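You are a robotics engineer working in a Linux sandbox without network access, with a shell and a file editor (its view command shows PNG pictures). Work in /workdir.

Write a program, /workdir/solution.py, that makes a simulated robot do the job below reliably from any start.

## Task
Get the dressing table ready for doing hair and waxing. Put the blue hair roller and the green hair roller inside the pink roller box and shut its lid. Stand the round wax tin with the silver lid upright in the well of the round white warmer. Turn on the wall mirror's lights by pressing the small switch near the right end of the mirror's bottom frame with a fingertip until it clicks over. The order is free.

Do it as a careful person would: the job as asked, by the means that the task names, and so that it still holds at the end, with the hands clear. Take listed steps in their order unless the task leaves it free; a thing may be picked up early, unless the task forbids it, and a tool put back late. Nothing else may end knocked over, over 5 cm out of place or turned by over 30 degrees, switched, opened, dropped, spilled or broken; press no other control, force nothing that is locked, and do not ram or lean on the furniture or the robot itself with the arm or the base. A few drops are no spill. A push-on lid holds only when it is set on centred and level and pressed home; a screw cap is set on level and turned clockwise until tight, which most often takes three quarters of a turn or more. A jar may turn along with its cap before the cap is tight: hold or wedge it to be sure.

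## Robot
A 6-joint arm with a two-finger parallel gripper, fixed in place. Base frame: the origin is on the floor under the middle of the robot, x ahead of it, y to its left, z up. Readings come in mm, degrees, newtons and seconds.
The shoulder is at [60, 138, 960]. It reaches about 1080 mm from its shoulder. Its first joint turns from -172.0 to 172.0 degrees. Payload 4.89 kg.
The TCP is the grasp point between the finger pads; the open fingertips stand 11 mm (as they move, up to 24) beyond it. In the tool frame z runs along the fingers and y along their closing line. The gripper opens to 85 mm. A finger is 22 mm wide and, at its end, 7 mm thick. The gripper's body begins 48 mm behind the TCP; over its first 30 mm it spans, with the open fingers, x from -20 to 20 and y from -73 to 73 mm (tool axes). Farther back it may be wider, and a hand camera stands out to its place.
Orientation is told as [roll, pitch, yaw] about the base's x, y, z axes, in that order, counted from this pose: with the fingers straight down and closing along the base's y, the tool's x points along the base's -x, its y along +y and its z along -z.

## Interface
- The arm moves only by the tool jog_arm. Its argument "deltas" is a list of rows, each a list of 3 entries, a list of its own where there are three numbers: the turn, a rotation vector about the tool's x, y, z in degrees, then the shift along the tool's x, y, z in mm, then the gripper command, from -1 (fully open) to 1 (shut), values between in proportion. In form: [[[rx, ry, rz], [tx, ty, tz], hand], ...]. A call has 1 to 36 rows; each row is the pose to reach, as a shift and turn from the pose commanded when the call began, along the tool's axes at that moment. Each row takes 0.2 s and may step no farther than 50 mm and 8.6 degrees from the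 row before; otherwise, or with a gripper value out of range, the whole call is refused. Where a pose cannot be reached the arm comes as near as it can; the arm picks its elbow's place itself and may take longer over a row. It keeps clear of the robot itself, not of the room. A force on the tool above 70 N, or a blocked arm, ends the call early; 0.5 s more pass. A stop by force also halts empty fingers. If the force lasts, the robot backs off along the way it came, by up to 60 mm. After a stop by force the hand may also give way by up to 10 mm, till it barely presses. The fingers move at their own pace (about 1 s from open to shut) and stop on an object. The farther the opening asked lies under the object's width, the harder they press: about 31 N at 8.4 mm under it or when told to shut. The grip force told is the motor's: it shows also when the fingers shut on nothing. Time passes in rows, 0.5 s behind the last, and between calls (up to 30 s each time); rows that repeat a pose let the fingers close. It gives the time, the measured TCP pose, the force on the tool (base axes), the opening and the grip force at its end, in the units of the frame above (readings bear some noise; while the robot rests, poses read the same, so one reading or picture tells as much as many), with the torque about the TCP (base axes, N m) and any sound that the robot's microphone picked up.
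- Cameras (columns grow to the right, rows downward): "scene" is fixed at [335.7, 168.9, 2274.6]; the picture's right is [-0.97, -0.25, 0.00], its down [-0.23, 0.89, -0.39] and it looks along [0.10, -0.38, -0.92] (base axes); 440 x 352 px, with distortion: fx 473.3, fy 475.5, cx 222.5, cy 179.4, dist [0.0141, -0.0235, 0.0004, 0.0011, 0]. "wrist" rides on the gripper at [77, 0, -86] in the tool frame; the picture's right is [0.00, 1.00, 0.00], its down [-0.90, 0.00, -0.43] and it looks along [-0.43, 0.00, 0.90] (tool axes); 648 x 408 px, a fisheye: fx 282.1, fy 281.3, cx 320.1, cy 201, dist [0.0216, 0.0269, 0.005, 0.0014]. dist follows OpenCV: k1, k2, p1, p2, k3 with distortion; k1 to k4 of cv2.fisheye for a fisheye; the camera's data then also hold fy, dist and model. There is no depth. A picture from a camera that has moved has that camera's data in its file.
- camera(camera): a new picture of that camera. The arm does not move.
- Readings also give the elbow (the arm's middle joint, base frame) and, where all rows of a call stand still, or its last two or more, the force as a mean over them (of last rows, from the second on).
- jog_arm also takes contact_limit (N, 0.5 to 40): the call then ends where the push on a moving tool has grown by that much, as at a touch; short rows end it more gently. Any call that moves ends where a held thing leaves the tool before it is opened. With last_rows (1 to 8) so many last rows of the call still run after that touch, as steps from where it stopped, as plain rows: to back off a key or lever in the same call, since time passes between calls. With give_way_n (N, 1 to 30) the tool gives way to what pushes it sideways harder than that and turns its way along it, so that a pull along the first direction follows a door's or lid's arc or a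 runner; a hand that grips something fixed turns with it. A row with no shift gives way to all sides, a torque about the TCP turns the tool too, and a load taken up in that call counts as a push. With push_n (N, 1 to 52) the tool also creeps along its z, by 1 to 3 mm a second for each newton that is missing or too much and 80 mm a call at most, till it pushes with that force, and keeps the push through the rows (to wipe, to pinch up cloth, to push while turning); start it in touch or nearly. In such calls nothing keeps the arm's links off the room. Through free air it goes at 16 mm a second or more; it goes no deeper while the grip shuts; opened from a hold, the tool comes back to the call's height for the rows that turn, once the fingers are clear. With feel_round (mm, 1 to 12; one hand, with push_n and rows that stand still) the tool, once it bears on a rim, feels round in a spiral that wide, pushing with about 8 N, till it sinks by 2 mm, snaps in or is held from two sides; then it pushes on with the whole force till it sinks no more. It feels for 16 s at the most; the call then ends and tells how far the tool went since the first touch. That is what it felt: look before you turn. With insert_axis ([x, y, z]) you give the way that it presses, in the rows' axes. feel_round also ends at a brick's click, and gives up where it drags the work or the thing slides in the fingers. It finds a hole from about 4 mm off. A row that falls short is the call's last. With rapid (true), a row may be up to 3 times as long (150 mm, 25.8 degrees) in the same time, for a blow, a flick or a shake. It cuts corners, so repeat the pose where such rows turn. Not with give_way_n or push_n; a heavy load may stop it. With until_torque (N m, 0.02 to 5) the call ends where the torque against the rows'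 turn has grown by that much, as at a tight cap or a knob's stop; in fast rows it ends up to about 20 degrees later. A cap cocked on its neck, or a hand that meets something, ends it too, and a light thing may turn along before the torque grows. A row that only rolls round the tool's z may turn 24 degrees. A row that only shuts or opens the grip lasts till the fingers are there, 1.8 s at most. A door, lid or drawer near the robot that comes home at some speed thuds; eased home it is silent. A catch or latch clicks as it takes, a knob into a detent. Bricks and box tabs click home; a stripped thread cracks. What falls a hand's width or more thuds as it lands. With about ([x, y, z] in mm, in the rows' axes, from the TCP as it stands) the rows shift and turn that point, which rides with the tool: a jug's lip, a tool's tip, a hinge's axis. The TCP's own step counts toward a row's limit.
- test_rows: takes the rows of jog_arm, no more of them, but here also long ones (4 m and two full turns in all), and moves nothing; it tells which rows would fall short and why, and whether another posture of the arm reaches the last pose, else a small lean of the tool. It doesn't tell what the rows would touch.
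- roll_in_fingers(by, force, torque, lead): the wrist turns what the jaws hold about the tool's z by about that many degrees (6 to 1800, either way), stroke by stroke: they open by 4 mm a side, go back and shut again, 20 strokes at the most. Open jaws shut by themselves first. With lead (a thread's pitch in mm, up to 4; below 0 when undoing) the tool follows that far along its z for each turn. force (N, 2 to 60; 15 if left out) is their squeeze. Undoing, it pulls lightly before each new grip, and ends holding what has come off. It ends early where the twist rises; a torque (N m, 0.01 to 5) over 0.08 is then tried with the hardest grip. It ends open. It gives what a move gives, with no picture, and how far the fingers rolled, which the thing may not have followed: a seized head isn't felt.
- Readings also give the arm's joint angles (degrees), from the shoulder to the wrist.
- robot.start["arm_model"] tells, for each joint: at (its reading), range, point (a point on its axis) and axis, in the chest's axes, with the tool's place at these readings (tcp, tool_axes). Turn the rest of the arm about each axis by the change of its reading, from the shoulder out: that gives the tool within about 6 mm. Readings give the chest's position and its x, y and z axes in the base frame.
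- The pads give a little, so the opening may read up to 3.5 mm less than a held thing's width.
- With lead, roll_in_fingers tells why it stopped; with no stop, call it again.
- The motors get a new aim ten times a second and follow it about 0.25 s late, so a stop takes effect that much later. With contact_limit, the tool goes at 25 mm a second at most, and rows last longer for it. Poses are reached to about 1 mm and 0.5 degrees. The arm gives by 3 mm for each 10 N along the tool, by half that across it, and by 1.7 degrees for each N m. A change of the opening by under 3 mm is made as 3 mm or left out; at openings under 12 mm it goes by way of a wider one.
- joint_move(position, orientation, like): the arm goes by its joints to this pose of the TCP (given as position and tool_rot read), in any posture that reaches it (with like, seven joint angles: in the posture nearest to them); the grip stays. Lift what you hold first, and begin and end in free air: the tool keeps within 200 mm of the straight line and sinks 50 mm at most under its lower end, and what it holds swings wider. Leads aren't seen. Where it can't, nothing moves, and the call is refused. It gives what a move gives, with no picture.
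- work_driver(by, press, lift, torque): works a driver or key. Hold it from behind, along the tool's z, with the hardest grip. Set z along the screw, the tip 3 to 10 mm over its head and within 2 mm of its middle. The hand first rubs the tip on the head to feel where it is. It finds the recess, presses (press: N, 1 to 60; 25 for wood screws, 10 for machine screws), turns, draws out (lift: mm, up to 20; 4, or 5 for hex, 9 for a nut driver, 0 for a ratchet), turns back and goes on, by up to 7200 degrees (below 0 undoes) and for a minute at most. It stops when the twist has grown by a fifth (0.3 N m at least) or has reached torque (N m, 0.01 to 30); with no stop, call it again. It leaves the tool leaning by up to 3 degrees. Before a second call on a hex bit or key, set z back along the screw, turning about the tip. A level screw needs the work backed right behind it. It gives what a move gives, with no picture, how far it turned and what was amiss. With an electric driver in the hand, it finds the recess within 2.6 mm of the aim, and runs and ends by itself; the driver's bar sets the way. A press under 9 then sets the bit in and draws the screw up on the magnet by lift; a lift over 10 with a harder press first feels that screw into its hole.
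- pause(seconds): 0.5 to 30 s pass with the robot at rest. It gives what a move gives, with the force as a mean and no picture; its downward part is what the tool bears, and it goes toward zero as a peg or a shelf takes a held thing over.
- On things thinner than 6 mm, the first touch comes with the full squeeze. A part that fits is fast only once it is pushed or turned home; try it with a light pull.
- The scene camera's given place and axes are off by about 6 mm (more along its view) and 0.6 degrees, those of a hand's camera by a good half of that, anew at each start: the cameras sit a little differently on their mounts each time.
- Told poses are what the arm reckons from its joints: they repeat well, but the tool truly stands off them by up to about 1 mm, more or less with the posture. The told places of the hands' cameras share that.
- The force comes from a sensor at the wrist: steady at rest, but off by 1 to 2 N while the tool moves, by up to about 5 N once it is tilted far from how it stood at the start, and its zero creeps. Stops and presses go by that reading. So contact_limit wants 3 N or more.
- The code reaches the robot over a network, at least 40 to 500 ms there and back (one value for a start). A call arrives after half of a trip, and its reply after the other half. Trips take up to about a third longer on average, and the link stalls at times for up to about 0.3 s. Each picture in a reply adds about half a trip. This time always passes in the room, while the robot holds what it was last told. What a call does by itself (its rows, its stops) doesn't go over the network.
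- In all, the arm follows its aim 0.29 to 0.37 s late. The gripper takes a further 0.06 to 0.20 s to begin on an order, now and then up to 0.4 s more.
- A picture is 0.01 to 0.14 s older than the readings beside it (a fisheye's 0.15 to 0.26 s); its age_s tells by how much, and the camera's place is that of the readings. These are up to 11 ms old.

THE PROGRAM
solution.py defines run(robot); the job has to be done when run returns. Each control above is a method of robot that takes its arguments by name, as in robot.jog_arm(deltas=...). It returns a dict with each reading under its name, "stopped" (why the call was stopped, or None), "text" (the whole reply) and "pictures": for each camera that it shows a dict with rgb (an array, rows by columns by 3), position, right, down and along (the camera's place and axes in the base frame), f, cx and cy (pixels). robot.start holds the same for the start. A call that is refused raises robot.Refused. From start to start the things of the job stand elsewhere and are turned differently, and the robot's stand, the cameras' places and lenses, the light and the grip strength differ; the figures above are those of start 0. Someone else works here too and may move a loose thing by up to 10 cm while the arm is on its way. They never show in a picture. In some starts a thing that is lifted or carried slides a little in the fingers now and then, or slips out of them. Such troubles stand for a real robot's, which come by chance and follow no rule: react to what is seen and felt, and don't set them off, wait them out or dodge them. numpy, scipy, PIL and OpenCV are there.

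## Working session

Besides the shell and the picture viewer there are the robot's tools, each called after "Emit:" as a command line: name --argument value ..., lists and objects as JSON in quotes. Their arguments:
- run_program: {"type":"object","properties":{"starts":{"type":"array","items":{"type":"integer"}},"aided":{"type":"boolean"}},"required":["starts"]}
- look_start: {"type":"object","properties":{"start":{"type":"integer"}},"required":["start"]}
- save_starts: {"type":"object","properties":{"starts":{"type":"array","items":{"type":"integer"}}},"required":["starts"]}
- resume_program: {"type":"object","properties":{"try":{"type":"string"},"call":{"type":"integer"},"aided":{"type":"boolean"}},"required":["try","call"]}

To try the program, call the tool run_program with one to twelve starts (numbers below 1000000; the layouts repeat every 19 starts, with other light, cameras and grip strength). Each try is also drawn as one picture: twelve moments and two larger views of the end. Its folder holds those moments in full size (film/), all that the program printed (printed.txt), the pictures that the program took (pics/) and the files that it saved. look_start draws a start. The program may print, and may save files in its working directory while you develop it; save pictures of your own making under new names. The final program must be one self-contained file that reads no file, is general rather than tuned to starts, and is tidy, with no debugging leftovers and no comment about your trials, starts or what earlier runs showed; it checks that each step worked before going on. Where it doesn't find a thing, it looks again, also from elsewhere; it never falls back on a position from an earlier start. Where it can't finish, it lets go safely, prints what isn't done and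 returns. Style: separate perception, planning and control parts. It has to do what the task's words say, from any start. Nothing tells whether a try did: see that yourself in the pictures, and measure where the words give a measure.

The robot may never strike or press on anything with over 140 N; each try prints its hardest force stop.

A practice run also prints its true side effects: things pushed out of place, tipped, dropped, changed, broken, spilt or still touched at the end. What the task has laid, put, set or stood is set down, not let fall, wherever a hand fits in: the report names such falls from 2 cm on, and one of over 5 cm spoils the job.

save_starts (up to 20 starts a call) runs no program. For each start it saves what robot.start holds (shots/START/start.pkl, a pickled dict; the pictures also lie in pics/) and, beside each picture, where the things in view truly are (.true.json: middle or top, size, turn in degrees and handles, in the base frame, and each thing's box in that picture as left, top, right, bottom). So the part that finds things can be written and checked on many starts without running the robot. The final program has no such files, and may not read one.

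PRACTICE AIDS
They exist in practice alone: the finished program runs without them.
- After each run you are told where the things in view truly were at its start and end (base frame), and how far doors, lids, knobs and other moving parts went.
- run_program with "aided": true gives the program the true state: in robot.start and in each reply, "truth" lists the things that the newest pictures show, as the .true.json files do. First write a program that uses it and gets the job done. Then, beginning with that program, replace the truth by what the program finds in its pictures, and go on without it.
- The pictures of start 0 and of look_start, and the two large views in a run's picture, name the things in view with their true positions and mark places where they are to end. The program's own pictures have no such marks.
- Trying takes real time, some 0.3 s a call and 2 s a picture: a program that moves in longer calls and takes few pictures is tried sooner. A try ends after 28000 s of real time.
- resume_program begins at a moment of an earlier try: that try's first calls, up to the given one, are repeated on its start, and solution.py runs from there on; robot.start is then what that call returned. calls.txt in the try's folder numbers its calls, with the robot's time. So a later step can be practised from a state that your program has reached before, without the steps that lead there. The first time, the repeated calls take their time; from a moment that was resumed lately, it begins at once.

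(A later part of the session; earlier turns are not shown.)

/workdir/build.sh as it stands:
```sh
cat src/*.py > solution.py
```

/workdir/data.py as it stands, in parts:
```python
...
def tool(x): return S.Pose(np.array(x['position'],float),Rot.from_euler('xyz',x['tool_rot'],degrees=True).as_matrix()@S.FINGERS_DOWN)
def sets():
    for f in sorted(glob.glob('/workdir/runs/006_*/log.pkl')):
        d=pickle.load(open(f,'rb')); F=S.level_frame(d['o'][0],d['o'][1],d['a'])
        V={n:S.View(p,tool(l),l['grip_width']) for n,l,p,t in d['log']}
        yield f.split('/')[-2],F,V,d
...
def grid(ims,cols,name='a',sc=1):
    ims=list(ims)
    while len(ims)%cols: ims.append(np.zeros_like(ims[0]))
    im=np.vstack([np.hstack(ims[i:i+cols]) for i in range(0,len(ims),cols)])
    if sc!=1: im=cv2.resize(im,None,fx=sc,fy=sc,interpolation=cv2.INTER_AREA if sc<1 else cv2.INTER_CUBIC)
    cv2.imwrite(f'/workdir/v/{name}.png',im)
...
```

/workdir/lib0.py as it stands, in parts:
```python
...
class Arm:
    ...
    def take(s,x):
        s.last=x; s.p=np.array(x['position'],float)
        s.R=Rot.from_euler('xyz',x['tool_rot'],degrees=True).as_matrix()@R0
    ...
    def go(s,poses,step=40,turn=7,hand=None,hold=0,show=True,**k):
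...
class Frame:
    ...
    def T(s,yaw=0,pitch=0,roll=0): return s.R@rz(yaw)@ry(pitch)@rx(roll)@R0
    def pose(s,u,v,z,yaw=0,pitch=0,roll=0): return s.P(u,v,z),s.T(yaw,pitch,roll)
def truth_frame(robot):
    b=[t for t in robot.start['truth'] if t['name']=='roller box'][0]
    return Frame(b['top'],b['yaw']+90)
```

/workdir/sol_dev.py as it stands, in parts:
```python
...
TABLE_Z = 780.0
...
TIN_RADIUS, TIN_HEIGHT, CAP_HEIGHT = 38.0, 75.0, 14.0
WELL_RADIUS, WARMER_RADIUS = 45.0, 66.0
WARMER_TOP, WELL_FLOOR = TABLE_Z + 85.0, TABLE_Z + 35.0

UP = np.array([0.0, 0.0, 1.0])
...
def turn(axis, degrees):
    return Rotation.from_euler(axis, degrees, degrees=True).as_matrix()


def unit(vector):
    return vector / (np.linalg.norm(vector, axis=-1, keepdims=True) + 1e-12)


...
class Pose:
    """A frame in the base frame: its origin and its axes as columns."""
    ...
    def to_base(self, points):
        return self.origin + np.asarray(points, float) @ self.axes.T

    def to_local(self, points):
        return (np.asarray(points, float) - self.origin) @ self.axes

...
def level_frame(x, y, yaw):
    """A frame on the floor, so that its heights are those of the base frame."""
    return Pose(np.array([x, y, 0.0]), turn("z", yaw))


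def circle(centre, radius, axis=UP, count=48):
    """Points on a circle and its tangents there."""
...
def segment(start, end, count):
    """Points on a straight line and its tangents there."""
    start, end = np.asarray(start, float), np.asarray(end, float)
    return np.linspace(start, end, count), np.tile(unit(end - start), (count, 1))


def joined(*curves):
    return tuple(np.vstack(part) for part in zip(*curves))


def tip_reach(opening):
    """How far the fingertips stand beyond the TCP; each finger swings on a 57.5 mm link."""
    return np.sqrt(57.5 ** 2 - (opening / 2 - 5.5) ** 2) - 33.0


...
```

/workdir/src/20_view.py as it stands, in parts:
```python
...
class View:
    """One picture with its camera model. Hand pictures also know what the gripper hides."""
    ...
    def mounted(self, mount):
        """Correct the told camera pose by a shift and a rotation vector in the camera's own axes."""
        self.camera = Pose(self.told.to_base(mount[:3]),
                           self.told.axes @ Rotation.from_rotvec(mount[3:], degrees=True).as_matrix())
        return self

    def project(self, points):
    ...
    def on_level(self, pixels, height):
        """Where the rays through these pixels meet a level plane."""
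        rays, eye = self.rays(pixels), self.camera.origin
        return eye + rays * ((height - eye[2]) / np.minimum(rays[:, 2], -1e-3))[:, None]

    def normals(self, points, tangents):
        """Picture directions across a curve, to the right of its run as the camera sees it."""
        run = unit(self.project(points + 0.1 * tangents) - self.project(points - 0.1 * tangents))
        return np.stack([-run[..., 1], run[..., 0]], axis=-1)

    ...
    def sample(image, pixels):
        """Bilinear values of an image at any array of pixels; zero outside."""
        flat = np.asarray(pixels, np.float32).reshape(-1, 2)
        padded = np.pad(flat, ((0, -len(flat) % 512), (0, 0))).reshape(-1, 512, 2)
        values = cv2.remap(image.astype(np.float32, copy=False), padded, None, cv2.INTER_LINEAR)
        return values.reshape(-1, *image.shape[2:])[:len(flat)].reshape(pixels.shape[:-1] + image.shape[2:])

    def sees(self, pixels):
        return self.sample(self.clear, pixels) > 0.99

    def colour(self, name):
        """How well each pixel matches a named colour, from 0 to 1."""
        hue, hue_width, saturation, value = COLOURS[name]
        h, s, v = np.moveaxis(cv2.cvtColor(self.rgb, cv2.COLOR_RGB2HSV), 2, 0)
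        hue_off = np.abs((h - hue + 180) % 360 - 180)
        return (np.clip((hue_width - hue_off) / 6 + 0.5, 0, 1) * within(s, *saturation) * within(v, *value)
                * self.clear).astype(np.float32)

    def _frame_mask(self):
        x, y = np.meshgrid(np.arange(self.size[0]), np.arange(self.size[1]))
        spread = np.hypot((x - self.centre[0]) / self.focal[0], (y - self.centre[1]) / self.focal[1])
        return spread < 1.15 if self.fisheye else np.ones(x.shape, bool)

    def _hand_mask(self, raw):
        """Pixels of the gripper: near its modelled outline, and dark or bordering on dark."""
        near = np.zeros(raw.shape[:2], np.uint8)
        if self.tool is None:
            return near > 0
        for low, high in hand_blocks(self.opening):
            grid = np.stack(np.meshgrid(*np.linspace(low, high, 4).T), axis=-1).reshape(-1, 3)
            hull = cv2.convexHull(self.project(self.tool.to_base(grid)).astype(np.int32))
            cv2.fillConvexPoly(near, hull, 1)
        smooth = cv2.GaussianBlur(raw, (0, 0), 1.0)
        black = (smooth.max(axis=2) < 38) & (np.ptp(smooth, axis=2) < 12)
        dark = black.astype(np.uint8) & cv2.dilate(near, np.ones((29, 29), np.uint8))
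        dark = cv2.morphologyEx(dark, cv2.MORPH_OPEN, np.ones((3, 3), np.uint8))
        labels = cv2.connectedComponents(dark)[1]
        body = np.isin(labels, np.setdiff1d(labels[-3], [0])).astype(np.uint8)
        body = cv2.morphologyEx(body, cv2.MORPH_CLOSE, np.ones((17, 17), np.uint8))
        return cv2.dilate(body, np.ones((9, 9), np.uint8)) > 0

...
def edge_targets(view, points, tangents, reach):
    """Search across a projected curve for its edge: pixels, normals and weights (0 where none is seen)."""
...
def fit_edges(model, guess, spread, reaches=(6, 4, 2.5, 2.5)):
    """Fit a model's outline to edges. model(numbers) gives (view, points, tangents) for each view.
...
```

View /workdir/v/a.png

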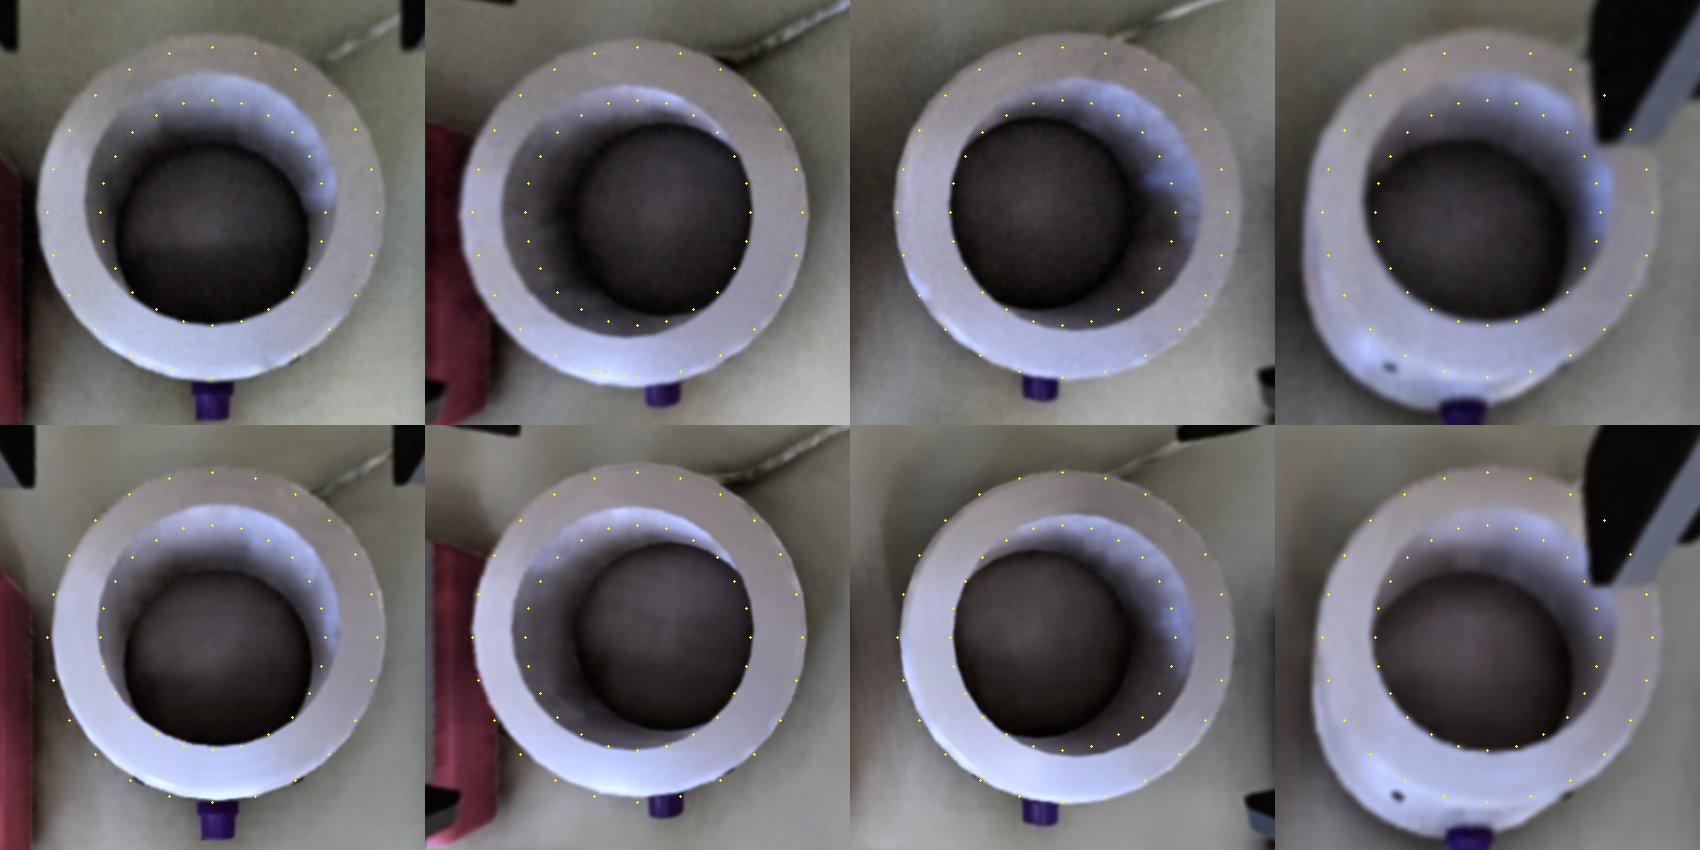

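```bash
cd /workdir; python3 - <<'E'
s=open('src/10_geom.py').read()
s=s.replace('''WELL_RADIUS, WARMER_RADIUS = 45.0, 66.0
WARMER_TOP, WELL_FLOOR = TABLE_Z + 85.0, TABLE_Z + 35.0
''','''WELL_RADIUS, WARMER_RADIUS = 49.0, 68.0
WARMER_TOP, WELL_FLOOR = TABLE_Z + 85.0, TABLE_Z + 35.0

# The box frame stands under the middle of the tray: u (first axis) towards the hinge, v to the left.
BOX_FRONT, BOX_BACK, BOX_SIDE, LEDGE_TOP = -97.0, 61.0, 97.0, TABLE_Z + 46.0
TRAY_DEPTH, TRAY_WIDTH, TRAY_WALL = 57.0, 90.0, 3.0  # inner half sizes
TRAY_FLOOR, TRAY_RIM = TABLE_Z + 49.0, TABLE_Z + 65.0
HINGE_U, HINGE_Z = 62.0, TABLE_Z + 66.0
LID_LENGTH, LID_HEIGHT, LID_TAB, LID_OPEN = 124.0, 55.0, 18.0, 100.0
''')
s=s.replace('''def tip_reach(''','''def lattice(*axes):
    """All combinations of the values along each axis, one to a row."""
    return np.stack(np.meshgrid(*axes, indexing="ij"), axis=-1).reshape(-1, len(axes)).astype(float)


def lid_frame(box, angle):
    """The lid's frame at the hinge. Shut, its axes are the box's: it spans -LID_LENGTH to 0 in u."""
    return Pose(box.to_base([HINGE_U, 0.0, HINGE_Z]), box.axes @ turn("y", angle))


@dataclass
class Cylinder:
    centre: np.ndarray
    axis: np.ndarray
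    radius: float
    length: float

    @property
    def upright(self):
        return abs(self.axis[2]) > 0.94

    def rims(self, count=24):
        ends = (self.centre + side * self.axis * self.length / 2 for side in (-1, 1))
        return np.vstack([circle(end, self.radius, self.axis, count)[0] for end in ends])

    def skin(self):
        ring = circle(self.centre, self.radius, self.axis, 24)[0]
        return np.vstack([ring + along * self.axis for along in np.linspace(-0.5, 0.5, 8) * self.length])

    def distance(self, points):
        offset = points - self.centre
        along = offset @ self.axis
        across = np.sqrt(np.maximum((offset ** 2).sum(axis=-1) - along ** 2, 0))
        return outside(np.stack([across - self.radius, np.abs(along) - self.length / 2], axis=-1))

    def carried(self, old, new):
        """Where it is after riding along from one frame to another."""
        return replace(self, centre=new.to_base(old.to_local(self.centre)), axis=new.axes @ old.axes.T @ self.axis)


@dataclass
class Block:
    frame: Pose
    low: tuple
    high: tuple

    def distance(self, points):
        local = self.frame.to_local(points)
        return outside(np.maximum(np.array(self.low) - local, local - np.array(self.high)))


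def outside(excess):
    """Signed distance from how far a point exceeds a shape's limits in each direction."""
    return np.linalg.norm(np.maximum(excess, 0), axis=-1) + np.minimum(excess.max(axis=-1), 0)


def standing(x, y, floor, radius, height):
    return Cylinder(np.array([x, y, floor + height / 2]), UP, radius, height)


def tip_reach(''')
open('src/10_geom.py','w').write(s)
s=open('src/20_view.py').read()
s=s.replace("grid = np.stack(np.meshgrid(*np.linspace(low, high, 4).T), axis=-1).reshape(-1, 3)","grid = lattice(*np.linspace(low, high, 4).T)")
s=s.replace('''    def _frame_mask(self):''','''    def rectified(self, image, frame, first, second, third):
        """An image resampled on a plane of a frame (one coordinate a number, two arrays), and what is seen of it."""
        axes = [np.atleast_1d(axis) for axis in (first, second, third)]
        shape = [len(axis) for axis in axes if len(axis) > 1]
        pixels = self.project(frame.to_base(lattice(*axes))).reshape(*shape, 2)
        return self.sample(image, pixels), self.sees(pixels)

    def _frame_mask(self):''')
open('src/20_view.py','w').write(s)
E
cat > src/30_find.py <<'E'
# ======================================================================================
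# Perception: the things
# ======================================================================================

def spot_box(views):
    """The open box's frame, roughly, from its pink ledge with the mauve lid behind; None if unseen."""
    across = np.linspace(-85, 85, 7)
    around = np.vstack([lattice([-128], across, [TABLE_Z]), lattice([-95, -70], [-122, 122], [LEDGE_TOP - 15])])
    marks = [("pink", 1.0, lattice([-89, -78, -68], across, [LEDGE_TOP])),
             ("pink", -0.5, lattice([-38, -15], across, [TRAY_FLOOR])),
             ("pink", -0.5, around),
             ("mauve", 0.6, lattice([105], across * 0.9, HINGE_Z + np.array([35, 85]))),
             ("mauve", -0.3, lattice([105], [-130, 130], HINGE_Z + np.array([35, 60, 85])))]
    maps = [{name: cv2.GaussianBlur(view.colour(name), (0, 0), 1.0) for name in ("pink", "mauve")} for view in views]

    def scores(poses):
        spin = np.exp(1j * np.radians(poses[:, 2:3]))
        total = np.zeros(len(poses))
        for name, weight, points in marks:
            flat = (points[:, 0] + 1j * points[:, 1]) * spin + poses[:, :1] + 1j * poses[:, 1:2]
            placed = np.stack([flat.real, flat.imag, np.broadcast_to(points[:, 2], flat.shape)], axis=-1)
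            pixels = [view.project(placed) for view in views]
            found = sum(View.sample(colours[name], px).sum(axis=1) for colours, px in zip(maps, pixels))
            seen = sum(view.sees(px).sum(axis=1) for view, px in zip(views, pixels))
            total += weight * found / np.maximum(seen, 0.7 * len(points))
        return total

    ledge = np.vstack([view.on_level(np.argwhere(colours["pink"] > 0.6)[:, ::-1], LEDGE_TOP)
                       for view, colours in zip(views, maps) if (colours["pink"] > 0.6).any()] or [np.zeros((0, 3))])
    ledge = np.unique(np.round(ledge[np.hypot(*ledge[:, :2].T) < 1250, :2] / 14) * 14, axis=0)
    if not len(ledge):
        return None
    poses = np.vstack([np.c_[ledge + 78 * turn("z", yaw)[:2, 0], np.full(len(ledge), yaw)] for yaw in range(-180, 180, 8)])
    # The box opens towards the robot; its image in the mirror opens the other way.
    poses = poses[np.cos(np.radians(poses[:, 2]) - np.arctan2(poses[:, 1], poses[:, 0])) > 0.1]
    best = poses[scores(poses).argmax()]
    for step in (4.0, 2.0, 1.0):
        poses = best + lattice(*[np.arange(-3, 4)] * 3) * [step, step, step / 2]
        merit = scores(poses)
        best = poses[merit.argmax()]
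    return level_frame(*best) if merit.max() > 0.8 else None


def fit_box(view, rough):
    """The box's frame, exactly, from the edges of its ledge and tray as seen from above the ledge."""
    rim_u, rim_v, ledge_z = TRAY_DEPTH + TRAY_WALL + 1, TRAY_WIDTH + TRAY_WALL, LEDGE_TOP - 3
    points, tangents = joined(
        segment([BOX_FRONT, -85, ledge_z], [BOX_FRONT, 85, ledge_z], 30),
        segment([-rim_u, -85, TRAY_RIM], [-rim_u, 85, TRAY_RIM], 20),
        *[segment([BOX_FRONT + 8, side * BOX_SIDE, ledge_z], [-68, side * BOX_SIDE, ledge_z], 14) for side in (-1, 1)],
        *[segment([-50, side * rim_v, TRAY_RIM], [50, side * rim_v, TRAY_RIM], 8) for side in (-1, 1)])

    def model(numbers):
        box = level_frame(*numbers)
        return [(view, box.to_base(points), tangents @ box.axes.T)]

    numbers, support = fit_edges(model, [*rough.origin[:2], rough.yaw], [8, 8, 3], (10, 6, 3, 2.5))
    return level_frame(*numbers) if support[0] > 0.5 else None


def find_table_edges(view, box):
    """The table's front edge (u) and left edge (v) in the box frame: its first long, plain borders."""
    def first_border(image, seen, places):
        fall = (image[:-3] - image[3:]) / (image[:-3] + image[3:] + 0.05)
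        both = seen[:-3] & seen[3:]
        strength = np.array([np.percentile(row[ok], 65) if ok.sum() > 25 else 0.0 for row, ok in zip(fall, both)])
        strong = np.flatnonzero(strength > max(0.08, 0.6 * strength.max()))
        if not len(strong):
            return None
        return places[strong[0] + strength[strong[0]:strong[0] + 5].argmax() + 1]

    u, v = np.arange(BOX_FRONT - 60, -600, -2.0), np.arange(-250, BOX_SIDE, 3.0)
    front = first_border(*view.rectified(view.grey, box, u, v, TABLE_Z), u)
    if front is None:
        return None
    u, v = np.linspace(front + 10, BOX_FRONT - 30, 60), np.arange(BOX_SIDE - 10, 500, 2.0)
    left = first_border(*(part.T for part in view.rectified(view.grey, box, u, v, TABLE_Z)), v)
    return None if left is None else (front, left)


def ring_peaks(views, frame, height, radii, u_range, v_range, step=2.0):
    """Middles of level rings with these radii at this height, best first: (place, score up to 1)."""
    margin = int(max(radii) / step) + 2
    u, v = (np.arange(low - margin * step, high + margin * step, step) for low, high in (u_range, v_range))
    total, count = (np.zeros((len(u) - 2 * margin, len(v) - 2 * margin), np.float32) for _ in range(2))
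    angles = np.linspace(0, np.pi, 20, endpoint=False)
    for view in views:
        image, seen = view.rectified(view.rgb, frame, u, v, height)
        seen = cv2.erode(seen.astype(np.float32), np.ones((3, 3)))
        along_u, along_v = np.gradient(image / (image.mean(axis=2, keepdims=True) + 0.3) * 2
                                       + np.log(image + 0.3), axis=(0, 1))
        for c, s in zip(np.cos(angles), np.sin(angles)):
            across = np.linalg.norm(c * along_u + s * along_v, axis=2)
            along = np.linalg.norm(c * along_v - s * along_u, axis=2)
            edge = np.clip((across - 1.5 * along) / (0.025 * step), 0, 1) * seen
            for reach in np.r_[radii, np.negative(radii)] / step:
                i, j = margin + round(reach * c), margin + round(reach * s)
                window = np.s_[i:i + total.shape[0], j:j + total.shape[1]]
                total += edge[window]
                count += seen[window]
    score = cv2.GaussianBlur(total / np.maximum(count, 1.7 * len(angles) * len(radii)), (0, 0), 0.6)
    peaks = np.argwhere(score == ndimage.maximum_filter(score, int(30 / step)))
    peaks = peaks[np.argsort(-score[tuple(peaks.T)])[:6]]
    return [(frame.to_base([u[margin + i], v[margin + j], height]), score[i, j]) for i, j in peaks]


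def warmer_rim(centre):
    return joined(circle(centre, WELL_RADIUS), circle(centre, WARMER_RADIUS))


def spot_warmer(views, box):
    """The middle of the warmer's rim, roughly: a pale ring round a dark well."""
    for view in views:
        for centre, score in ring_peaks([view], box, WARMER_TOP, (WELL_RADIUS, WARMER_RADIUS), (-350, 200), (-900, 300)):
            ring, well = (np.median(view.sample(view.grey, view.project(circle(centre, radius)[0])))
                          for radius in ((WELL_RADIUS + WARMER_RADIUS) / 2, 15))
            if score > 0.4 and ring > 0.8 and well < 0.75 * ring:
                return centre
    return None


def fit_warmer(view, rough, slack=14.0):
    """The middle of the rim as this one view tells it, height included; None if it is not there."""
    frame = level_frame(*rough[:2], 0.0)
    starts = [ring_peaks([view], frame, rough[2] + lift, (WELL_RADIUS, WARMER_RADIUS), *[(-slack, slack)] * 2, 1.0)[0]
              for lift in (-9, -6, -3, 0, 3, 6, 9)]
    centre, support = fit_edges(lambda c: [(view, *warmer_rim(c))], max(starts, key=lambda s: s[1])[0], [3, 3, 4], (4, 2.5))
    return centre if support[0] > 0.6 else None


def calibrate_mount(views, rough):
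    """How the hand camera really sits, and the warmer's place, from views of its rim with the hand turned."""
    spread = np.array([10, 10, 3, 3, 3, 3, 0.3, 0.3, 0.3])
    sightings = [(view, fit_warmer(view.mounted(np.zeros(6)), rough)) for view in views]
    sightings = [(view, view.told.to_local(centre)) for view, centre in sightings if centre is not None]
    if len(sightings) < 3:
        return None
    guess = np.r_[rough[:2], WARMER_TOP, np.zeros(6)]

    def disagreement(numbers):
        gaps = [view.mounted(numbers[3:]).camera.to_base(seen) - numbers[:3] for view, seen in sightings]
        return np.r_[np.ravel(gaps) / [0.6, 0.6, 1.2][0], (numbers - guess) / spread]

    numbers = least_squares(disagreement, guess).x
    return numbers, disagreement(numbers)[:3*len(sightings)].reshape(-1,3)*0.6


def tin_outline(view, top):
    """The cap's top edge and the tin's two sides as they stand out from this camera."""
    eye = view.camera.origin - top
    span = np.hypot(*eye[:2])
    curves = [circle(top, TIN_RADIUS, count=60)]
    if span > 1.3 * TIN_RADIUS:
        for side in (-1, 1):
            flank = top + TIN_RADIUS * turn("z", side * np.degrees(np.arccos(TIN_RADIUS / span))) @ unit(eye * [1, 1, 0])
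            curves.append(segment(flank - 8 * UP, flank - (TIN_HEIGHT - 8) * UP, 6))
    return joined(*curves)


def find_tin(views, frame, floor, u_range, v_range):
    """The tin standing on a floor of this height, its cap on; None if no such thing is seen."""
    height = floor + TIN_HEIGHT
    for rough, score in ring_peaks(views, frame, height, (TIN_RADIUS,), u_range, v_range, 1.5)[:3]:
        place, support = fit_edges(lambda p: [(view, *circle(np.r_[p, height], TIN_RADIUS, count=60)) for view in views],
                                   rough[:2], [3, 3], (3, 2))
        print('      tin cand',frame.to_local(np.r_[place,0]).round(1),round(float(score),2),support.round(2))
    return None


E
cat src/*.py > sol_dev.py; cat > t3.py <<'E'
from data import *
import time
np.set_printoptions(precision=1,suppress=True,linewidth=150)
for s,F,sc,w,th in starts():
    t=time.time(); b=S.spot_box([sc,w]); t=time.time()-t
    b1=S.spot_box([sc]); b2=S.spot_box([w])
    f=lambda b: None if b is None else np.r_[F.to_local(b.origin)[:2],b.yaw-F.yaw]
    wm=S.spot_warmer([sc],b); w2=S.spot_warmer([w],b)
    print(s,f(b),f(b1),f(b2),round(t,1),None if wm is None else F.to_local(wm)[:2],None if w2 is None else F.to_local(w2)[:2])
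E
python3 t3.py; cat > t1.py <<'E'
from data import *
import time
np.set_printoptions(precision=2,suppress=True,linewidth=150)
M={}
for n,F,V,d in sets():
    b=S.spot_box([V['overB']]); w=S.spot_warmer([V['overB']],b); print(n,F.to_local(b.origin),b.yaw-F.yaw,F.to_local(w))
    t=time.time()
    p,res=S.calibrate_mount([V[k] for k in ('warm0','warm1','warm2','overB','box')],w)
    print(F.to_local(p[:3]),p[3:],round(time.time()-t,1),res.tolist().__repr__()[:0],np.abs(res).max(axis=0))
    M[n]=p[3:]
    for v in V.values(): v.mounted(p[3:])
    b=S.fit_box(V['box'],b); print('  box',F.to_local(b.origin),b.yaw-F.yaw, S.find_table_edges(V['overA'],b))
    for ks in (['overA','overB'],['overA'],['tin0'],['tin1']): S.find_tin([V[k] for k in ks],F,780,(-320,200),(-500,120))
pickle.dump(M,open('mounts.pkl','wb'))
E
python3 t1.py
```

```text
0 [ 8.  -0.8 -4. ] [10.1 -7.1  0.5] [ 8.8 -1.7 -4.5] 0.2 [  25.  -216.5] [  15.6 -207.8]
1 [-9.2  6.4 -1.5] [-13.2  12.6  -0.5] [ 0.8 -8.4 -3. ] 0.1 [   5.5 -198. ] [  15.  -216.3]
2 [ 9.4 10.6  3. ] [10.8 12.   2. ] [ 1.1 -9.5 -2. ] 0.2 [  28.3 -196.7] [  11.  -211.7]
3 [-1.2 -0.6 -0.5] [-1.2 -2.6  0.5] [1.8 0.4 3. ] 0.2 [  10.9 -214.7] [  11.  -208.7]
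4 [-0.5  3.5  2. ] [-0.5  7.7  0.5] [-5.   6.5  3. ] 0.2 [   6.8 -204.4] [  11.  -212.2]
5 [0.8 7.4 3. ] [ 8.8 13.6 -1. ] [-8.2 -4.6  3. ] 0.1 [  17.4 -194. ] [   6.4 -214.6]
6 [ 0.2 -1.5  2. ] [1.6 1.4 1.5] [ -1.1 -73.5  30. ] 0.1 [  17.5 -211. ] [   3.9 -221.5]
7 [13.6 -3.6  0.5] [17.9  6.3  0.5] [ 6.3 -6.2  1.5] 0.2 [  35.4 -207.4] [  15.5 -215.6]
8 [3.  1.4 4.5] [10.8 -5.   0. ] [-7.6  0.7  4.5] 0.2 [  21.8 -211.8] [  10.  -214.8]
9 [-2.2 11.4  2. ] [ 1.8 10.6 -0.5] [-4.2 10.4  3.5] 0.1 [   7.1 -198.4] [   9.6 -210.3]
10 [ 6.6 -2.2 -0.5] [ 8.7 -8.5 -1. ] [3.7 7.7 1.5] 0.1 [  22.7 -212.3] [  10.8 -204.2]
11 [ 5.9 -4.3 -1. ] [12.2  3.5 -0.5] [ 0.9 -2.2  0.5] 0.1 [  28.3 -206.7] [   6.2 -214.3]
12 [ 5.9 -8.5  0.5] [  8.  -12.1   0.5] [-0.  -6.9  6. ] 0.1 [  21.7 -220.4] [  15.6 -212.5]
13 [-1.2 -3.6  2.5] [10.8 -7.6 -0.5] [-6.2 13.4  5.5] 0.1 [  28.  -214.5] [   7.7 -207.4]
14 [ 6.8 -7.4  0. ] [  7.8 -11.4   0.5] [3.8 0.4 5.5] 0.1 [  20.8 -223.4] [  16.8 -215.4]
15 [5.9 7.  2.5] [8.7 8.4 0. ] [5.9 7.  3. ] 0.1 [  29.  -202.2] [  19.4 -210.6]
16 [  4.4 -12.8   0.5] [  5.2 -17.7  -0.5] [0.9 7.7 3. ] 0.2 [  14.3 -226.7] [  10.2 -214.7]
17 [-0.5  3.5  0. ] [-1.2  9.8 -0.5] [-0.5 10.6  5. ] 0.2 [   9.5 -198.5] [   5.5 -208.5]
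18 [-12.2  -5.6  -0.5] [-4.2 -3.4 -1. ] [-15.2   1.4   4. ] 0.1 [  12.  -211.8] [  -2.  -211.7]
006_start0 [ 7.98 -7.83  0.  ] 2.000000000000007 [  19.03 -209.57  865.  ]
[  13.44 -210.24  867.99] [-1.55 -1.81  0.05  0.28 -0.05  0.33] 2.0  [1.7  1.1  0.61]
  box [ 2.49 -2.44  0.  ] -0.29609319936641754 (np.float64(-317.0), np.float64(127.0))
      tin cand [   7.2 -207.7    0. ] 0.87 [0.52 0.58]
      tin cand [-205.5 -131.3    0. ] 0.86 [0.88 0.82]
      tin cand [-40.6  50.3   0. ] 0.51 [0.39 0.63]
      tin cand [-205.3 -131.4    0. ] 0.87 [0.88]
      tin cand [  10.5 -206.9    0. ] 0.79 [0.53]
      tin cand [-99.3 -66.9   0. ] 0.62 [0.72]
      tin cand [-205.2 -131.2    0. ] 0.86 [0.65]
      tin cand [-23.2 -69.1   0. ] 0.62 [0.62]
      tin cand [  17.8 -212.     0. ] 0.62 [0.47]
      tin cand [-204.3 -131.4    0. ] 0.75 [0.73]
      tin cand [-176.7   23.8    0. ] 0.53 [0.52]
      tin cand [-110.7  -75.3    0. ] 0.52 [0.55]
006_start3 [ 1.81 -2.56  0.  ] 2.0 [  13.   -208.29  865.  ]
[  11.86 -208.86  868.44] [-3.04  0.52  1.03  0.12 -0.    0.24] 1.9  [1.18 2.04 1.35]
  box [-0.09  1.58  0.  ] -0.07368795824648683 (np.float64(-317.0), np.float64(125.0))
      tin cand [  10. -201.    0.] 0.88 [0.6  0.42]
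      tin cand [-206.9 -130.3    0. ] 0.81 [0.78 0.93]
      tin cand [-17.5 -60.3   0. ] 0.53 [0.45 0.32]
      tin cand [  12.5 -201.8    0. ] 0.9 [0.7]
      tin cand [-206.4 -130.2    0. ] 0.83 [0.87]
      tin cand [-267.8  119.5    0. ] 0.6 [0.48]
      tin cand [-206. -130.    0.] 0.82 [0.85]
      tin cand [-24.9 -70.9   0. ] 0.66 [0.67]
      tin cand [-118.7  -74.4    0. ] 0.62 [0.43]
      tin cand [-204.5 -129.8    0. ] 0.84 [0.9]
      tin cand [-134.3  -74.5    0. ] 0.52 [0.57]
      tin cand [-213.1 -292.7    0. ] 0.5 [0.38]
006_start5 [-2.19 -6.44  0.  ] -0.5 [   8.05 -208.54  865.  ]
[  14.04 -210.01  865.56] [-0.6   5.62 -0.19  0.11 -0.08  0.13] 2.0  [0.94 2.16 1.24]
  box [ 3.01 -1.09  0.  ] -0.20788461734171748 (np.float64(-317.0), np.float64(127.0))
      tin cand [  11.2 -201.8    0. ] 0.89 [0.75 0.58]
      tin cand [-203.1 -130.2    0. ] 0.7 [0.73 0.8 ]
      tin cand [-322.5 -404.6    0. ] 0.56 [0.8  0.41]
      tin cand [  16.8 -200.4    0. ] 0.77 [0.57]
      tin cand [-203.1 -130.1    0. ] 0.71 [0.75]
      tin cand [-262.5  121.2    0. ] 0.61 [0.65]
      tin cand [-206.3 -130.4    0. ] 0.86 [0.77]
      tin cand [-37.  -71.7   0. ] 0.61 [0.65]
      tin cand [-111.1  -78.5    0. ] 0.57 [0.63]
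      tin cand [-206.3 -130.7    0. ] 0.7 [0.6]
      tin cand [-163.7 -398.7    0. ] 0.46 [0.52]
      tin cand [-212.  -326.7    0. ] 0.45 [0.43]
006_start7 [5.16 2.07 0.  ] 3.500000000000007 [  16.22 -211.65  865.  ]
[  14.61 -210.55  866.93] [-0.74 -2.31 -5.32 -0.11  0.44  0.24] 1.6  [2.22 1.75 1.1 ]
  box [ 3.93 -0.84  0.  ] 0.18917227139962733 (np.float64(-317.0), np.float64(127.0))
      tin cand [  11.8 -202.7    0. ] 0.83 [0.52 0.5 ]
      tin cand [-202.8 -131.7    0. ] 0.8 [0.87 0.93]
      tin cand [23.5  7.1  0. ] 0.56 [0.68 0.54]
      tin cand [  11.6 -206.2    0. ] 0.83 [0.69]
      tin cand [-203.  -131.5    0. ] 0.83 [0.92]
      tin cand [-267.1  121.     0. ] 0.6 [0.52]
      tin cand [-205.3 -131.7    0. ] 0.85 [0.72]
      tin cand [-24.4 -71.6   0. ] 0.72 [0.6]
      tin cand [-117.5  -74.3    0. ] 0.59 [0.41]
      tin cand [-205.8 -131.4    0. ] 0.73 [0.63]
      tin cand [-136.4  -78.     0. ] 0.52 [0.56]
      tin cand [ -97.9 -170.8    0. ] 0.52 [0.33]
```

```bash
cd /workdir; cat > t4.py <<'E'
from data import *
ims=[]
for n,F,V,d in list(sets())[1:]:
    v=V['tin0']; h=v.opening/2; tip=S.tip_reach(v.opening); print(v.opening,tip, v.tool.to_local(v.told.origin))
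    raw=[p for k,l,p,t in d['log'] if k=='tin0'][0]['rgb'][:,:,::-1]
    im=np.clip(255*(raw/255.)**0.6,0,255).astype(np.uint8)
    for sg,x0 in ((-1,130),(1,390)):
        c=cv2.resize(im[225:345,x0:x0+120],None,fx=4,fy=4,interpolation=cv2.INTER_CUBIC)
        P=S.lattice([-11,11],[sg*h,sg*(h+7)],[tip,tip-37.5])
        q=(v.project(v.tool.to_base(P))-[x0,225]+.5)*4-.5
        for i in range(8):
            for j in range(i):
                if bin(i^j).count('1')==1: cv2.line(c,tuple(q[i].round().astype(int).tolist()),tuple(q[j].round().astype(int).tolist()),(0,255,255),1)
        ims.append(c)
grid([ims[i] for i in (0,2,4,1,3,5)],3)
E
python3 t4.py
```

```text
85.2 10.929944229420549 [ 75.90123799   0.40030705 -86.03110964]
85.1 10.972121850099526 [ 76.84634832   0.76775505 -86.23745881]
85.2 10.929944229420549 [ 75.99766655   0.09550619 -85.76599301]
```

View /workdir/v/a.png

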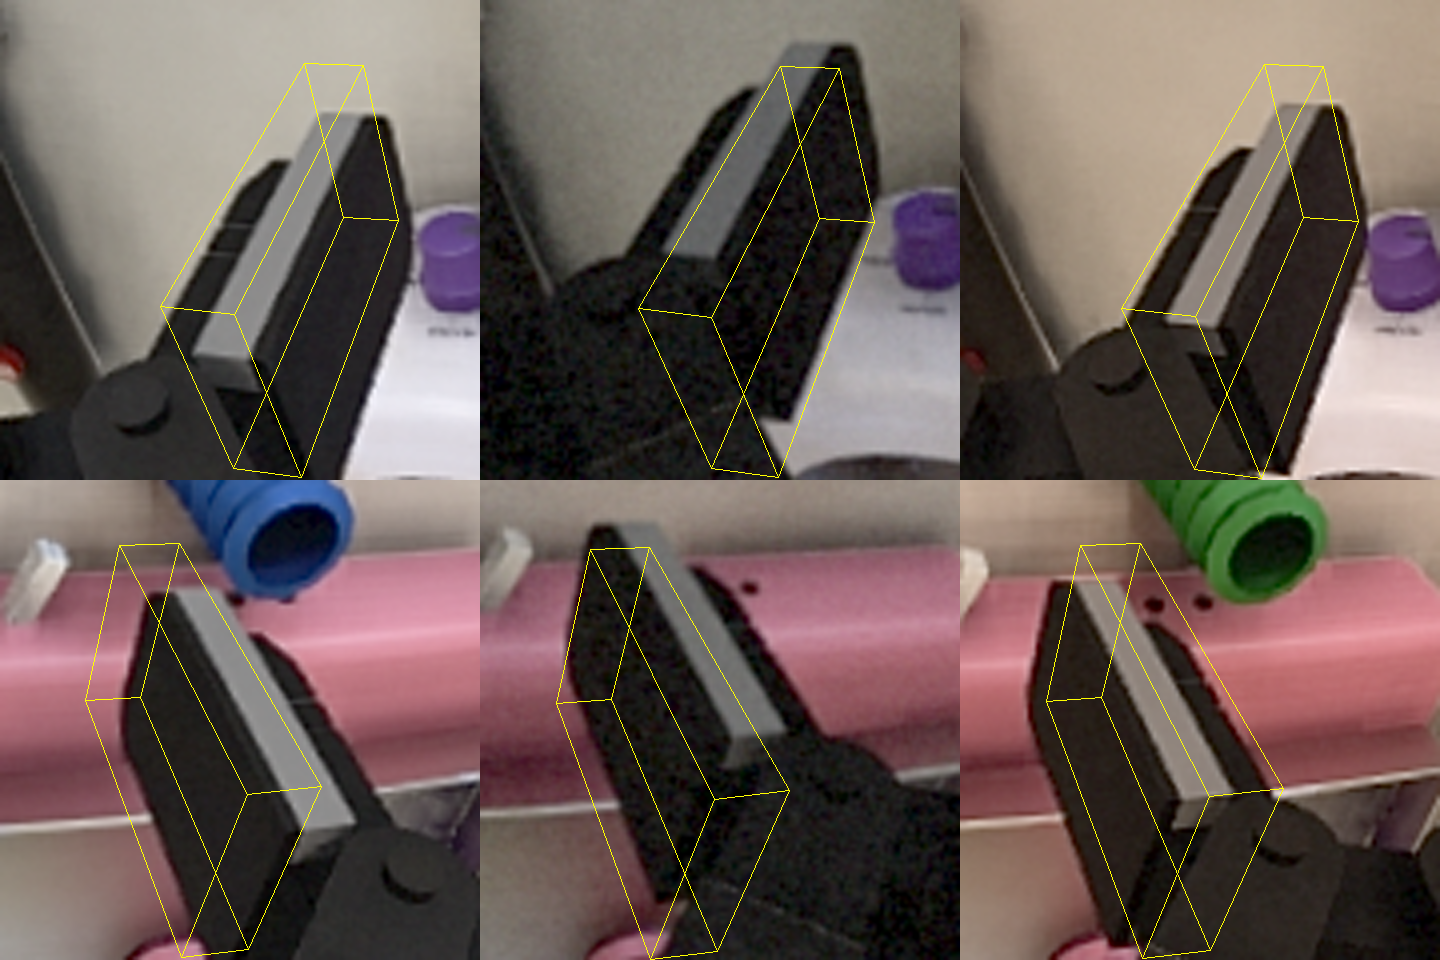

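Emit:
save_starts --starts '[19,20,21,22,23,24,25,26,27,28,29,30,31,32,33,34,35,36,37]'

```text
shots/19: start.pkl, pics/000_scene.true.json, pics/000_wrist.true.json
shots/20: start.pkl, pics/000_scene.true.json, pics/000_wrist.true.json
shots/21: start.pkl, pics/000_scene.true.json, pics/000_wrist.true.json
shots/22: start.pkl, pics/000_scene.true.json, pics/000_wrist.true.json
shots/23: start.pkl, pics/000_scene.true.json, pics/000_wrist.true.json
shots/24: start.pkl, pics/000_scene.true.json, pics/000_wrist.true.json
shots/25: start.pkl, pics/000_scene.true.json, pics/000_wrist.true.json
shots/26: start.pkl, pics/000_scene.true.json, pics/000_wrist.true.json
shots/27: start.pkl, pics/000_scene.true.json, pics/000_wrist.true.json
shots/28: start.pkl, pics/000_scene.true.json, pics/000_wrist.true.json
shots/29: start.pkl, pics/000_scene.true.json, pics/000_wrist.true.json
shots/30: start.pkl, pics/000_scene.true.json, pics/000_wrist.true.json
shots/31: start.pkl, pics/000_scene.true.json, pics/000_wrist.true.json
shots/32: start.pkl, pics/000_scene.true.json, pics/000_wrist.true.json
shots/33: start.pkl, pics/000_scene.true.json, pics/000_wrist.true.json
shots/34: start.pkl, pics/000_scene.true.json, pics/000_wrist.true.json
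shots/35: start.pkl, pics/000_scene.true.json, pics/000_wrist.true.json
shots/36: start.pkl, pics/000_scene.true.json, pics/000_wrist.true.json
shots/37: start.pkl, pics/000_scene.true.json, pics/000_wrist.true.json
```

```bash
cd /workdir; cat > t5.py <<'E'
from data import *
np.set_printoptions(precision=2,suppress=True,linewidth=170)
N=None
for n,F,V,d in sets():
    st=d['start']; v0=S.View(st['pictures']['wrist'],tool(st))
    A=[]
    for v in [v0]+list(V.values()):
        R=v.tool.axes.T@v.told.axes
        if N is None: N=R
        A.append(np.r_[v.tool.to_local(v.told.origin),Rot.from_matrix(N.T@R).as_rotvec(degrees=True)])
    A=np.array(A); print(n,A[0],A.mean(0),A.std(0))
print(A)
A=np.array([np.r_[w.tool.to_local(w.told.origin),Rot.from_matrix(N.T@w.tool.axes.T@w.told.axes).as_rotvec(degrees=True),w.opening,w.focal,w.centre] for s,F,sc,w,th in starts()])
print(A.mean(0),A.std(0)); print(N)
E
python3 t5.py
```

```text
006_start0 [ 76.9   -1.15 -85.8    0.     0.     0.  ] [ 76.53  -0.71 -85.74   0.    -0.06   0.01] [0.59 0.47 0.25 0.03 0.03 0.04]
006_start3 [ 76.1    0.23 -85.5    0.01  -0.11  -0.02] [ 76.34   0.18 -85.73   0.02  -0.06   0.04] [0.38 0.6  0.28 0.05 0.06 0.05]
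006_start5 [ 76.65   0.77 -85.93  -0.05  -0.03  -0.08] [ 76.58   0.47 -85.87  -0.05   0.01  -0.02] [0.5  0.39 0.16 0.05 0.06 0.03]
006_start7 [ 76.1   -0.33 -85.5    0.02  -0.03   0.05] [ 76.32   0.12 -85.72   0.03  -0.02   0.01] [0.4  0.55 0.36 0.03 0.05 0.03]
[[ 76.1   -0.33 -85.5    0.02  -0.03   0.05]
 [ 75.88   0.39 -85.92   0.    -0.06  -0.02]
 [ 76.31   0.28 -86.17   0.05  -0.11   0.03]
 [ 75.94   0.57 -85.73   0.04  -0.     0.  ]
 [ 76.22   0.72 -85.93   0.05  -0.04  -0.03]
 [ 76.06  -0.54 -86.03   0.08  -0.     0.04]
 [ 77.02   0.83 -85.84  -0.03  -0.05  -0.  ]
 [ 76.     0.1  -85.77   0.03  -0.06   0.05]
 [ 75.75   0.36 -86.14   0.01  -0.06  -0.  ]
 [ 76.52  -0.99 -85.87   0.04   0.04   0.04]
 [ 76.42  -0.8  -85.8    0.09   0.07   0.04]
 [ 76.52   0.12 -85.33   0.02   0.03  -0.03]
 [ 77.11   0.28 -84.9    0.03  -0.08  -0.03]
 [ 76.68   0.69 -85.17   0.01   0.    -0.01]]
[ 76.78  -0.05 -85.73  -0.    -0.01   0.03  85.16 282.1  281.3  320.1  201.  ] [0.82 0.73 0.19 0.05 0.05 0.05 0.08 0.   0.   0.   0.  ]
[[ 0.   -0.9  -0.43]
 [ 1.    0.    0.  ]
 [ 0.   -0.43  0.9 ]]
```

```bash
cd /workdir; cat > t6.py <<'E'
from data import *
from scipy.optimize import least_squares
import copy
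np.set_printoptions(precision=2,suppress=True,linewidth=170)
a=np.radians(25.47); NOM=S.Pose(np.array([76.8,0,-85.8]),np.array([[0,-np.cos(a),-np.sin(a)],[1,0,0],[0,-np.sin(a),np.cos(a)]]))
def outline(sh):
    h,tip,xf,xb,y1,y2,zr,hb=sh; cs=[]
    for s in (-1,1):
        cs+=[S.segment([xf,s*(h+2.5),tip],[xf,s*(h+6),tip],4),S.segment([-6,s*h,tip],[7,s*h,tip],6),S.segment([xb,s*hb,tip-33],[xb,s*hb,tip-5],10),
             S.segment([xf,s*(h+y1),tip-34],[xf,s*(h+y1),tip-2],10),S.segment([xf,s*(h+y2),tip-34],[xf,s*(h+y2),tip-2],10),S.segment([xf,s*(h+3),zr],[xf,s*(h+6),zr],4)]
    return S.joined(*cs)
def prep(v):
    v=copy.copy(v); v.told=NOM; v.clear=v.in_frame; v.rgb=np.sqrt(v.rgb); return v
def coarse(v,P,T):
    v.mounted(np.zeros(6)); n=v.normals(P,T); G=S.lattice(np.arange(-9,9.1,.75),np.arange(-9,9.1,.75),np.arange(-9,9.1,1.5))
    px=v.project(P[None]-(G@NOM.axes.T)[:,None]); g=v.rgb.mean(2)
    sc=np.minimum(np.abs(v.sample(g,px+1.5*n)-v.sample(g,px-1.5*n)),0.15).mean(1); return np.r_[G[sc.argmax()],0,0,0]
vs=[prep(w) for s,F,sc,w,th in starts()]
sh=np.array([42.6,11,11,-11,2,7.3,-26.5,42.6])
M=[coarse(v,*outline(sh)) for v in vs]
for it in range(3):
    P,T=outline(sh); sup=[]
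    for i,v in enumerate(vs):
        m0=M[i].copy(); m0[3:]=0
        M[i],s=S.fit_edges(lambda m:[(v.mounted(m),P,T)],m0,[3,3,3,.3,.3,.3],(3,2.5,2)); sup.append(s[0])
    Ma=np.array(M); print('mean',Ma.mean(0),'sd',Ma.std(0),'sup',np.min(sup),np.mean(sup))
    tg=[S.edge_targets(v.mounted(m),P,T,2) for v,m in zip(vs,M)]
    def res(x):
        P,T=outline(x); return np.r_[np.concatenate([((v.project(P)-p)*n).sum(1)*w for v,(p,n,w) in zip(vs,tg)]),(x-sh)*.3]
    r=least_squares(res,sh,loss='cauchy',f_scale=.5); sh=r.x; print(sh,np.median(np.abs(r.fun)))
P,T=outline(sh)
MM={}
for n,F,V,d in sets():
    out=[]
    for k in ('overA','overB','warm0','warm1','tin0','mirF'):
        v=prep(V[k]); m,s=S.fit_edges(lambda m:[(v.mounted(m),P,T)],coarse(v,P,T),[3,3,3,.3,.3,.3],(3,2.5,2)); out.append(m)
    print(n,np.median(out,0),np.std(out,0)); m=np.median(out,0); MM[n]=m
    for mode in ('cam','tool'):
        E=[]
        for k,v in V.items():
            if mode=='tool': v.told=S.Pose(v.tool.to_base(NOM.origin),v.tool.axes@NOM.axes)
            v.mounted(m)
            if k[:4] in('warm',) or k=='overB':
                c=S.fit_warmer(v,F.to_base([13,-210,865]),5); E.append(F.to_local(c)-[13,-210,865])
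            if k[:3]=='tin' or k=='overA':
                c,s=S.fit_edges(lambda p:[(v,*S.circle(p,38,count=60))],F.to_base([-207,-130,855]),[3,3,3],(5,3,2)); E.append(F.to_local(c)-[-207,-130,855])
        print('  ',mode,*E)
pickle.dump(MM,open('mounts.pkl','wb'))
E
python3 t6.py
```

```text
mean [-0.07 -0.09 -1.16  0.36  0.03  0.06] sd [2.21 2.18 3.32 0.16 0.11 0.18] sup 0.5227272727272727 0.6973684210526315
[ 42.9   10.95  10.97 -10.58   1.5    7.05 -26.39  43.08] 0.19003805774523574
mean [-0.06 -0.36 -1.13  0.19  0.03  0.07] sd [2.2  2.14 3.29 0.11 0.16 0.18] sup 0.8068181818181818 0.8923444976076554
[ 42.9   10.83  10.96 -10.67   1.48   7.06 -26.36  43.12] 0.14728692832255263
mean [-0.08 -0.45 -1.16  0.12  0.04  0.07] sd [2.2  2.12 3.22 0.12 0.17 0.18] sup 0.8068181818181818 0.8962320574162681
[ 42.89  10.79  10.94 -10.7    1.49   7.09 -26.33  43.13] 0.14266176687190743
006_start0 [-1.41 -4.11 -0.76  0.22  0.02  0.09] [0.08 0.11 0.05 0.08 0.04 0.04]
   cam [-0.23 -1.12 -1.42] [-1.55 -0.01  3.5 ] [-0.85 -0.41  2.9 ] [ 0.71 -2.04  2.57] [0.88 1.   2.67] [ 1.24 -0.53 -2.79] [ 1.57 -0.88 -0.61]
   tool [-0.72  0.31 -1.22] [-2.3   1.32  3.48] [-1.48  0.34  2.81] [-0.62 -3.78  2.4 ] [-0.04  1.91  2.62] [ 0.57  0.67 -2.88] [ 0.74  0.28 -0.9 ]
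006_start3 [-2.99 -2.79  1.41 -0.    0.    0.09] [0.06 0.15 0.06 0.1  0.03 0.03]
   cam [-1.42 -0.34 -3.4 ] [-3.94  1.26  3.22] [-2.5   0.29  1.96] [-0.59 -0.96  2.02] [-1.03  2.56  1.85] [-0.39  0.12 -2.89] [ 0.13  0.27 -2.19]
   tool [-1.97 -0.13 -3.82] [-4.48  1.34  3.18] [-5.35 -0.    0.48] [-1.44 -1.35  2.04] [-2.06  2.38  1.91] [-0.98  0.11 -2.88] [-0.77  0.07 -2.08]
006_start5 [-0.29  4.28 -3.61  0.06  0.11  0.02] [0.15 0.13 0.06 0.09 0.06 0.04]
   cam [ 1.53  0.69 -1.55] [-1.15  1.48  4.29] [-0.53  0.22  2.63] [ 0.5  -1.41  2.54] [0.6  1.9  2.72] [ 1.32  0.73 -2.43] [ 0.62  1.05 -0.84]
   tool [ 0.58  0.08 -2.13] [-1.79  0.71  4.16] [-1.21 -0.57  2.48] [ 0.14 -2.23  2.65] [0.06 0.91 2.66] [ 1.29 -0.14 -2.91] [ 1.35  0.04 -1.64]
006_start7 [ 0.05 -3.27 -7.63  0.    0.32  0.38] [0.17 0.49 0.96 0.08 0.06 0.07]
   cam [ 2.02 -1.55 -2.56] [-1.76 -0.91  3.66] [-0.27 -0.95  2.81] [ 1.13 -5.37  2.05] [1.39 0.53 2.49] [ 0.98 -0.97 -0.73] [ 2.59 -0.64 -1.19]
   tool [ 1.13 -1.6  -2.58] [-2.09 -0.54  3.6 ] [-0.71 -1.59  2.8 ] [ 1.08 -3.46  3.05] [0.7  0.36 2.56] [ 1.67 -0.89 -2.48] [ 1.68 -0.94 -1.55]
```

```bash
cd /workdir
cat lib0.py > solution.py; cat >> solution.py <<'E'
def run(robot):
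    F=truth_frame(robot); A=Arm(robot)
    def look(names=('honey wax tin','honey wax tin lid')):
        y=robot.camera(camera='wrist')
        print('   ',[(t['name'][-3:],(F.R.T@(np.array(t['centre'])-F.o)).round().tolist(),t.get('tilt')) for t in y['truth'] if t['name'] in names])
    def tip(u,v,z,yaw=0,pitch=0,L=24):
        R=F.T(yaw,pitch); return F.P(u,v,z)-L*R[:,2],R
    A.go([tip(-150,60,1050,90,-50)],hand=1.,show=False)
    print(robot.test_rows(deltas=[[[0,0,0],[0,0,10],1],[[0,0,0],[0,0,900],1]]))
    A.go([tip(-150,110,1050,90,-50)],show=False)
    x=robot.jog_arm(deltas=[[[0,0,0],(A.R.T@F.R@[0,5*i,0]).tolist(),1] for i in range(1,15)],contact_limit=3); A.take(x)
    print('cabinet',F.R.T@(A.p+24*A.R[:,2]+11*A.R[:,0]*-1-F.o),x['stopped'])
    A.go([tip(-150,0,1050,90,-50)],show=False)
    A.go([F.pose(-207,-130,950)],hand=-1.,show=False)
    for z in (818,824,828,832,835):
        A.go([F.pose(-207,-130,875)],show=False)
        A.go([F.pose(-207,-130,z+14.5)],step=8,show=False)
        x=A.go([(A.p,A.R)],hand=1.,hold=3,show=False); f0=x['mean force']
        x=A.go([F.pose(-207,-130,z+14.5+8)],step=2,hold=4,show=False); print(z,x['grip_width'],f0,x['mean force'],x['wrist_torque']); look()
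        A.go([F.pose(-207,-130,z+14.5)],step=2,show=False)
        A.go([(A.p,A.R)],hand=-1.,hold=2,show=False)
    A.go([F.pose(-207,-130,950)],show=False); look()
    A.go([F.pose(-207,-130,875)],show=False)
    A.go([F.pose(-207,-130,822+14.5)],step=8,show=False)
    A.go([(A.p,A.R)],hand=1.,hold=3,show=False)
    A.go([F.pose(-207,-130,940)],step=15,show=False); look()
    A.go([F.pose(13,-210,940)],step=20,show=False); look()
    A.go([F.pose(13,-210,895)],step=10,show=False); look()
    x=robot.jog_arm(deltas=[[[0,0,0],[0,0,2*i],1] for i in range(1,15)],contact_limit=4); A.take(x); print(x['position'],x['ft_force'],x['stopped']); look()
    x=A.go([(A.p,A.R)],hand=-1.,hold=2); print(x)
    A.go([F.pose(13,-210,950)],step=15); look()
E
```

```text
(no output)
```

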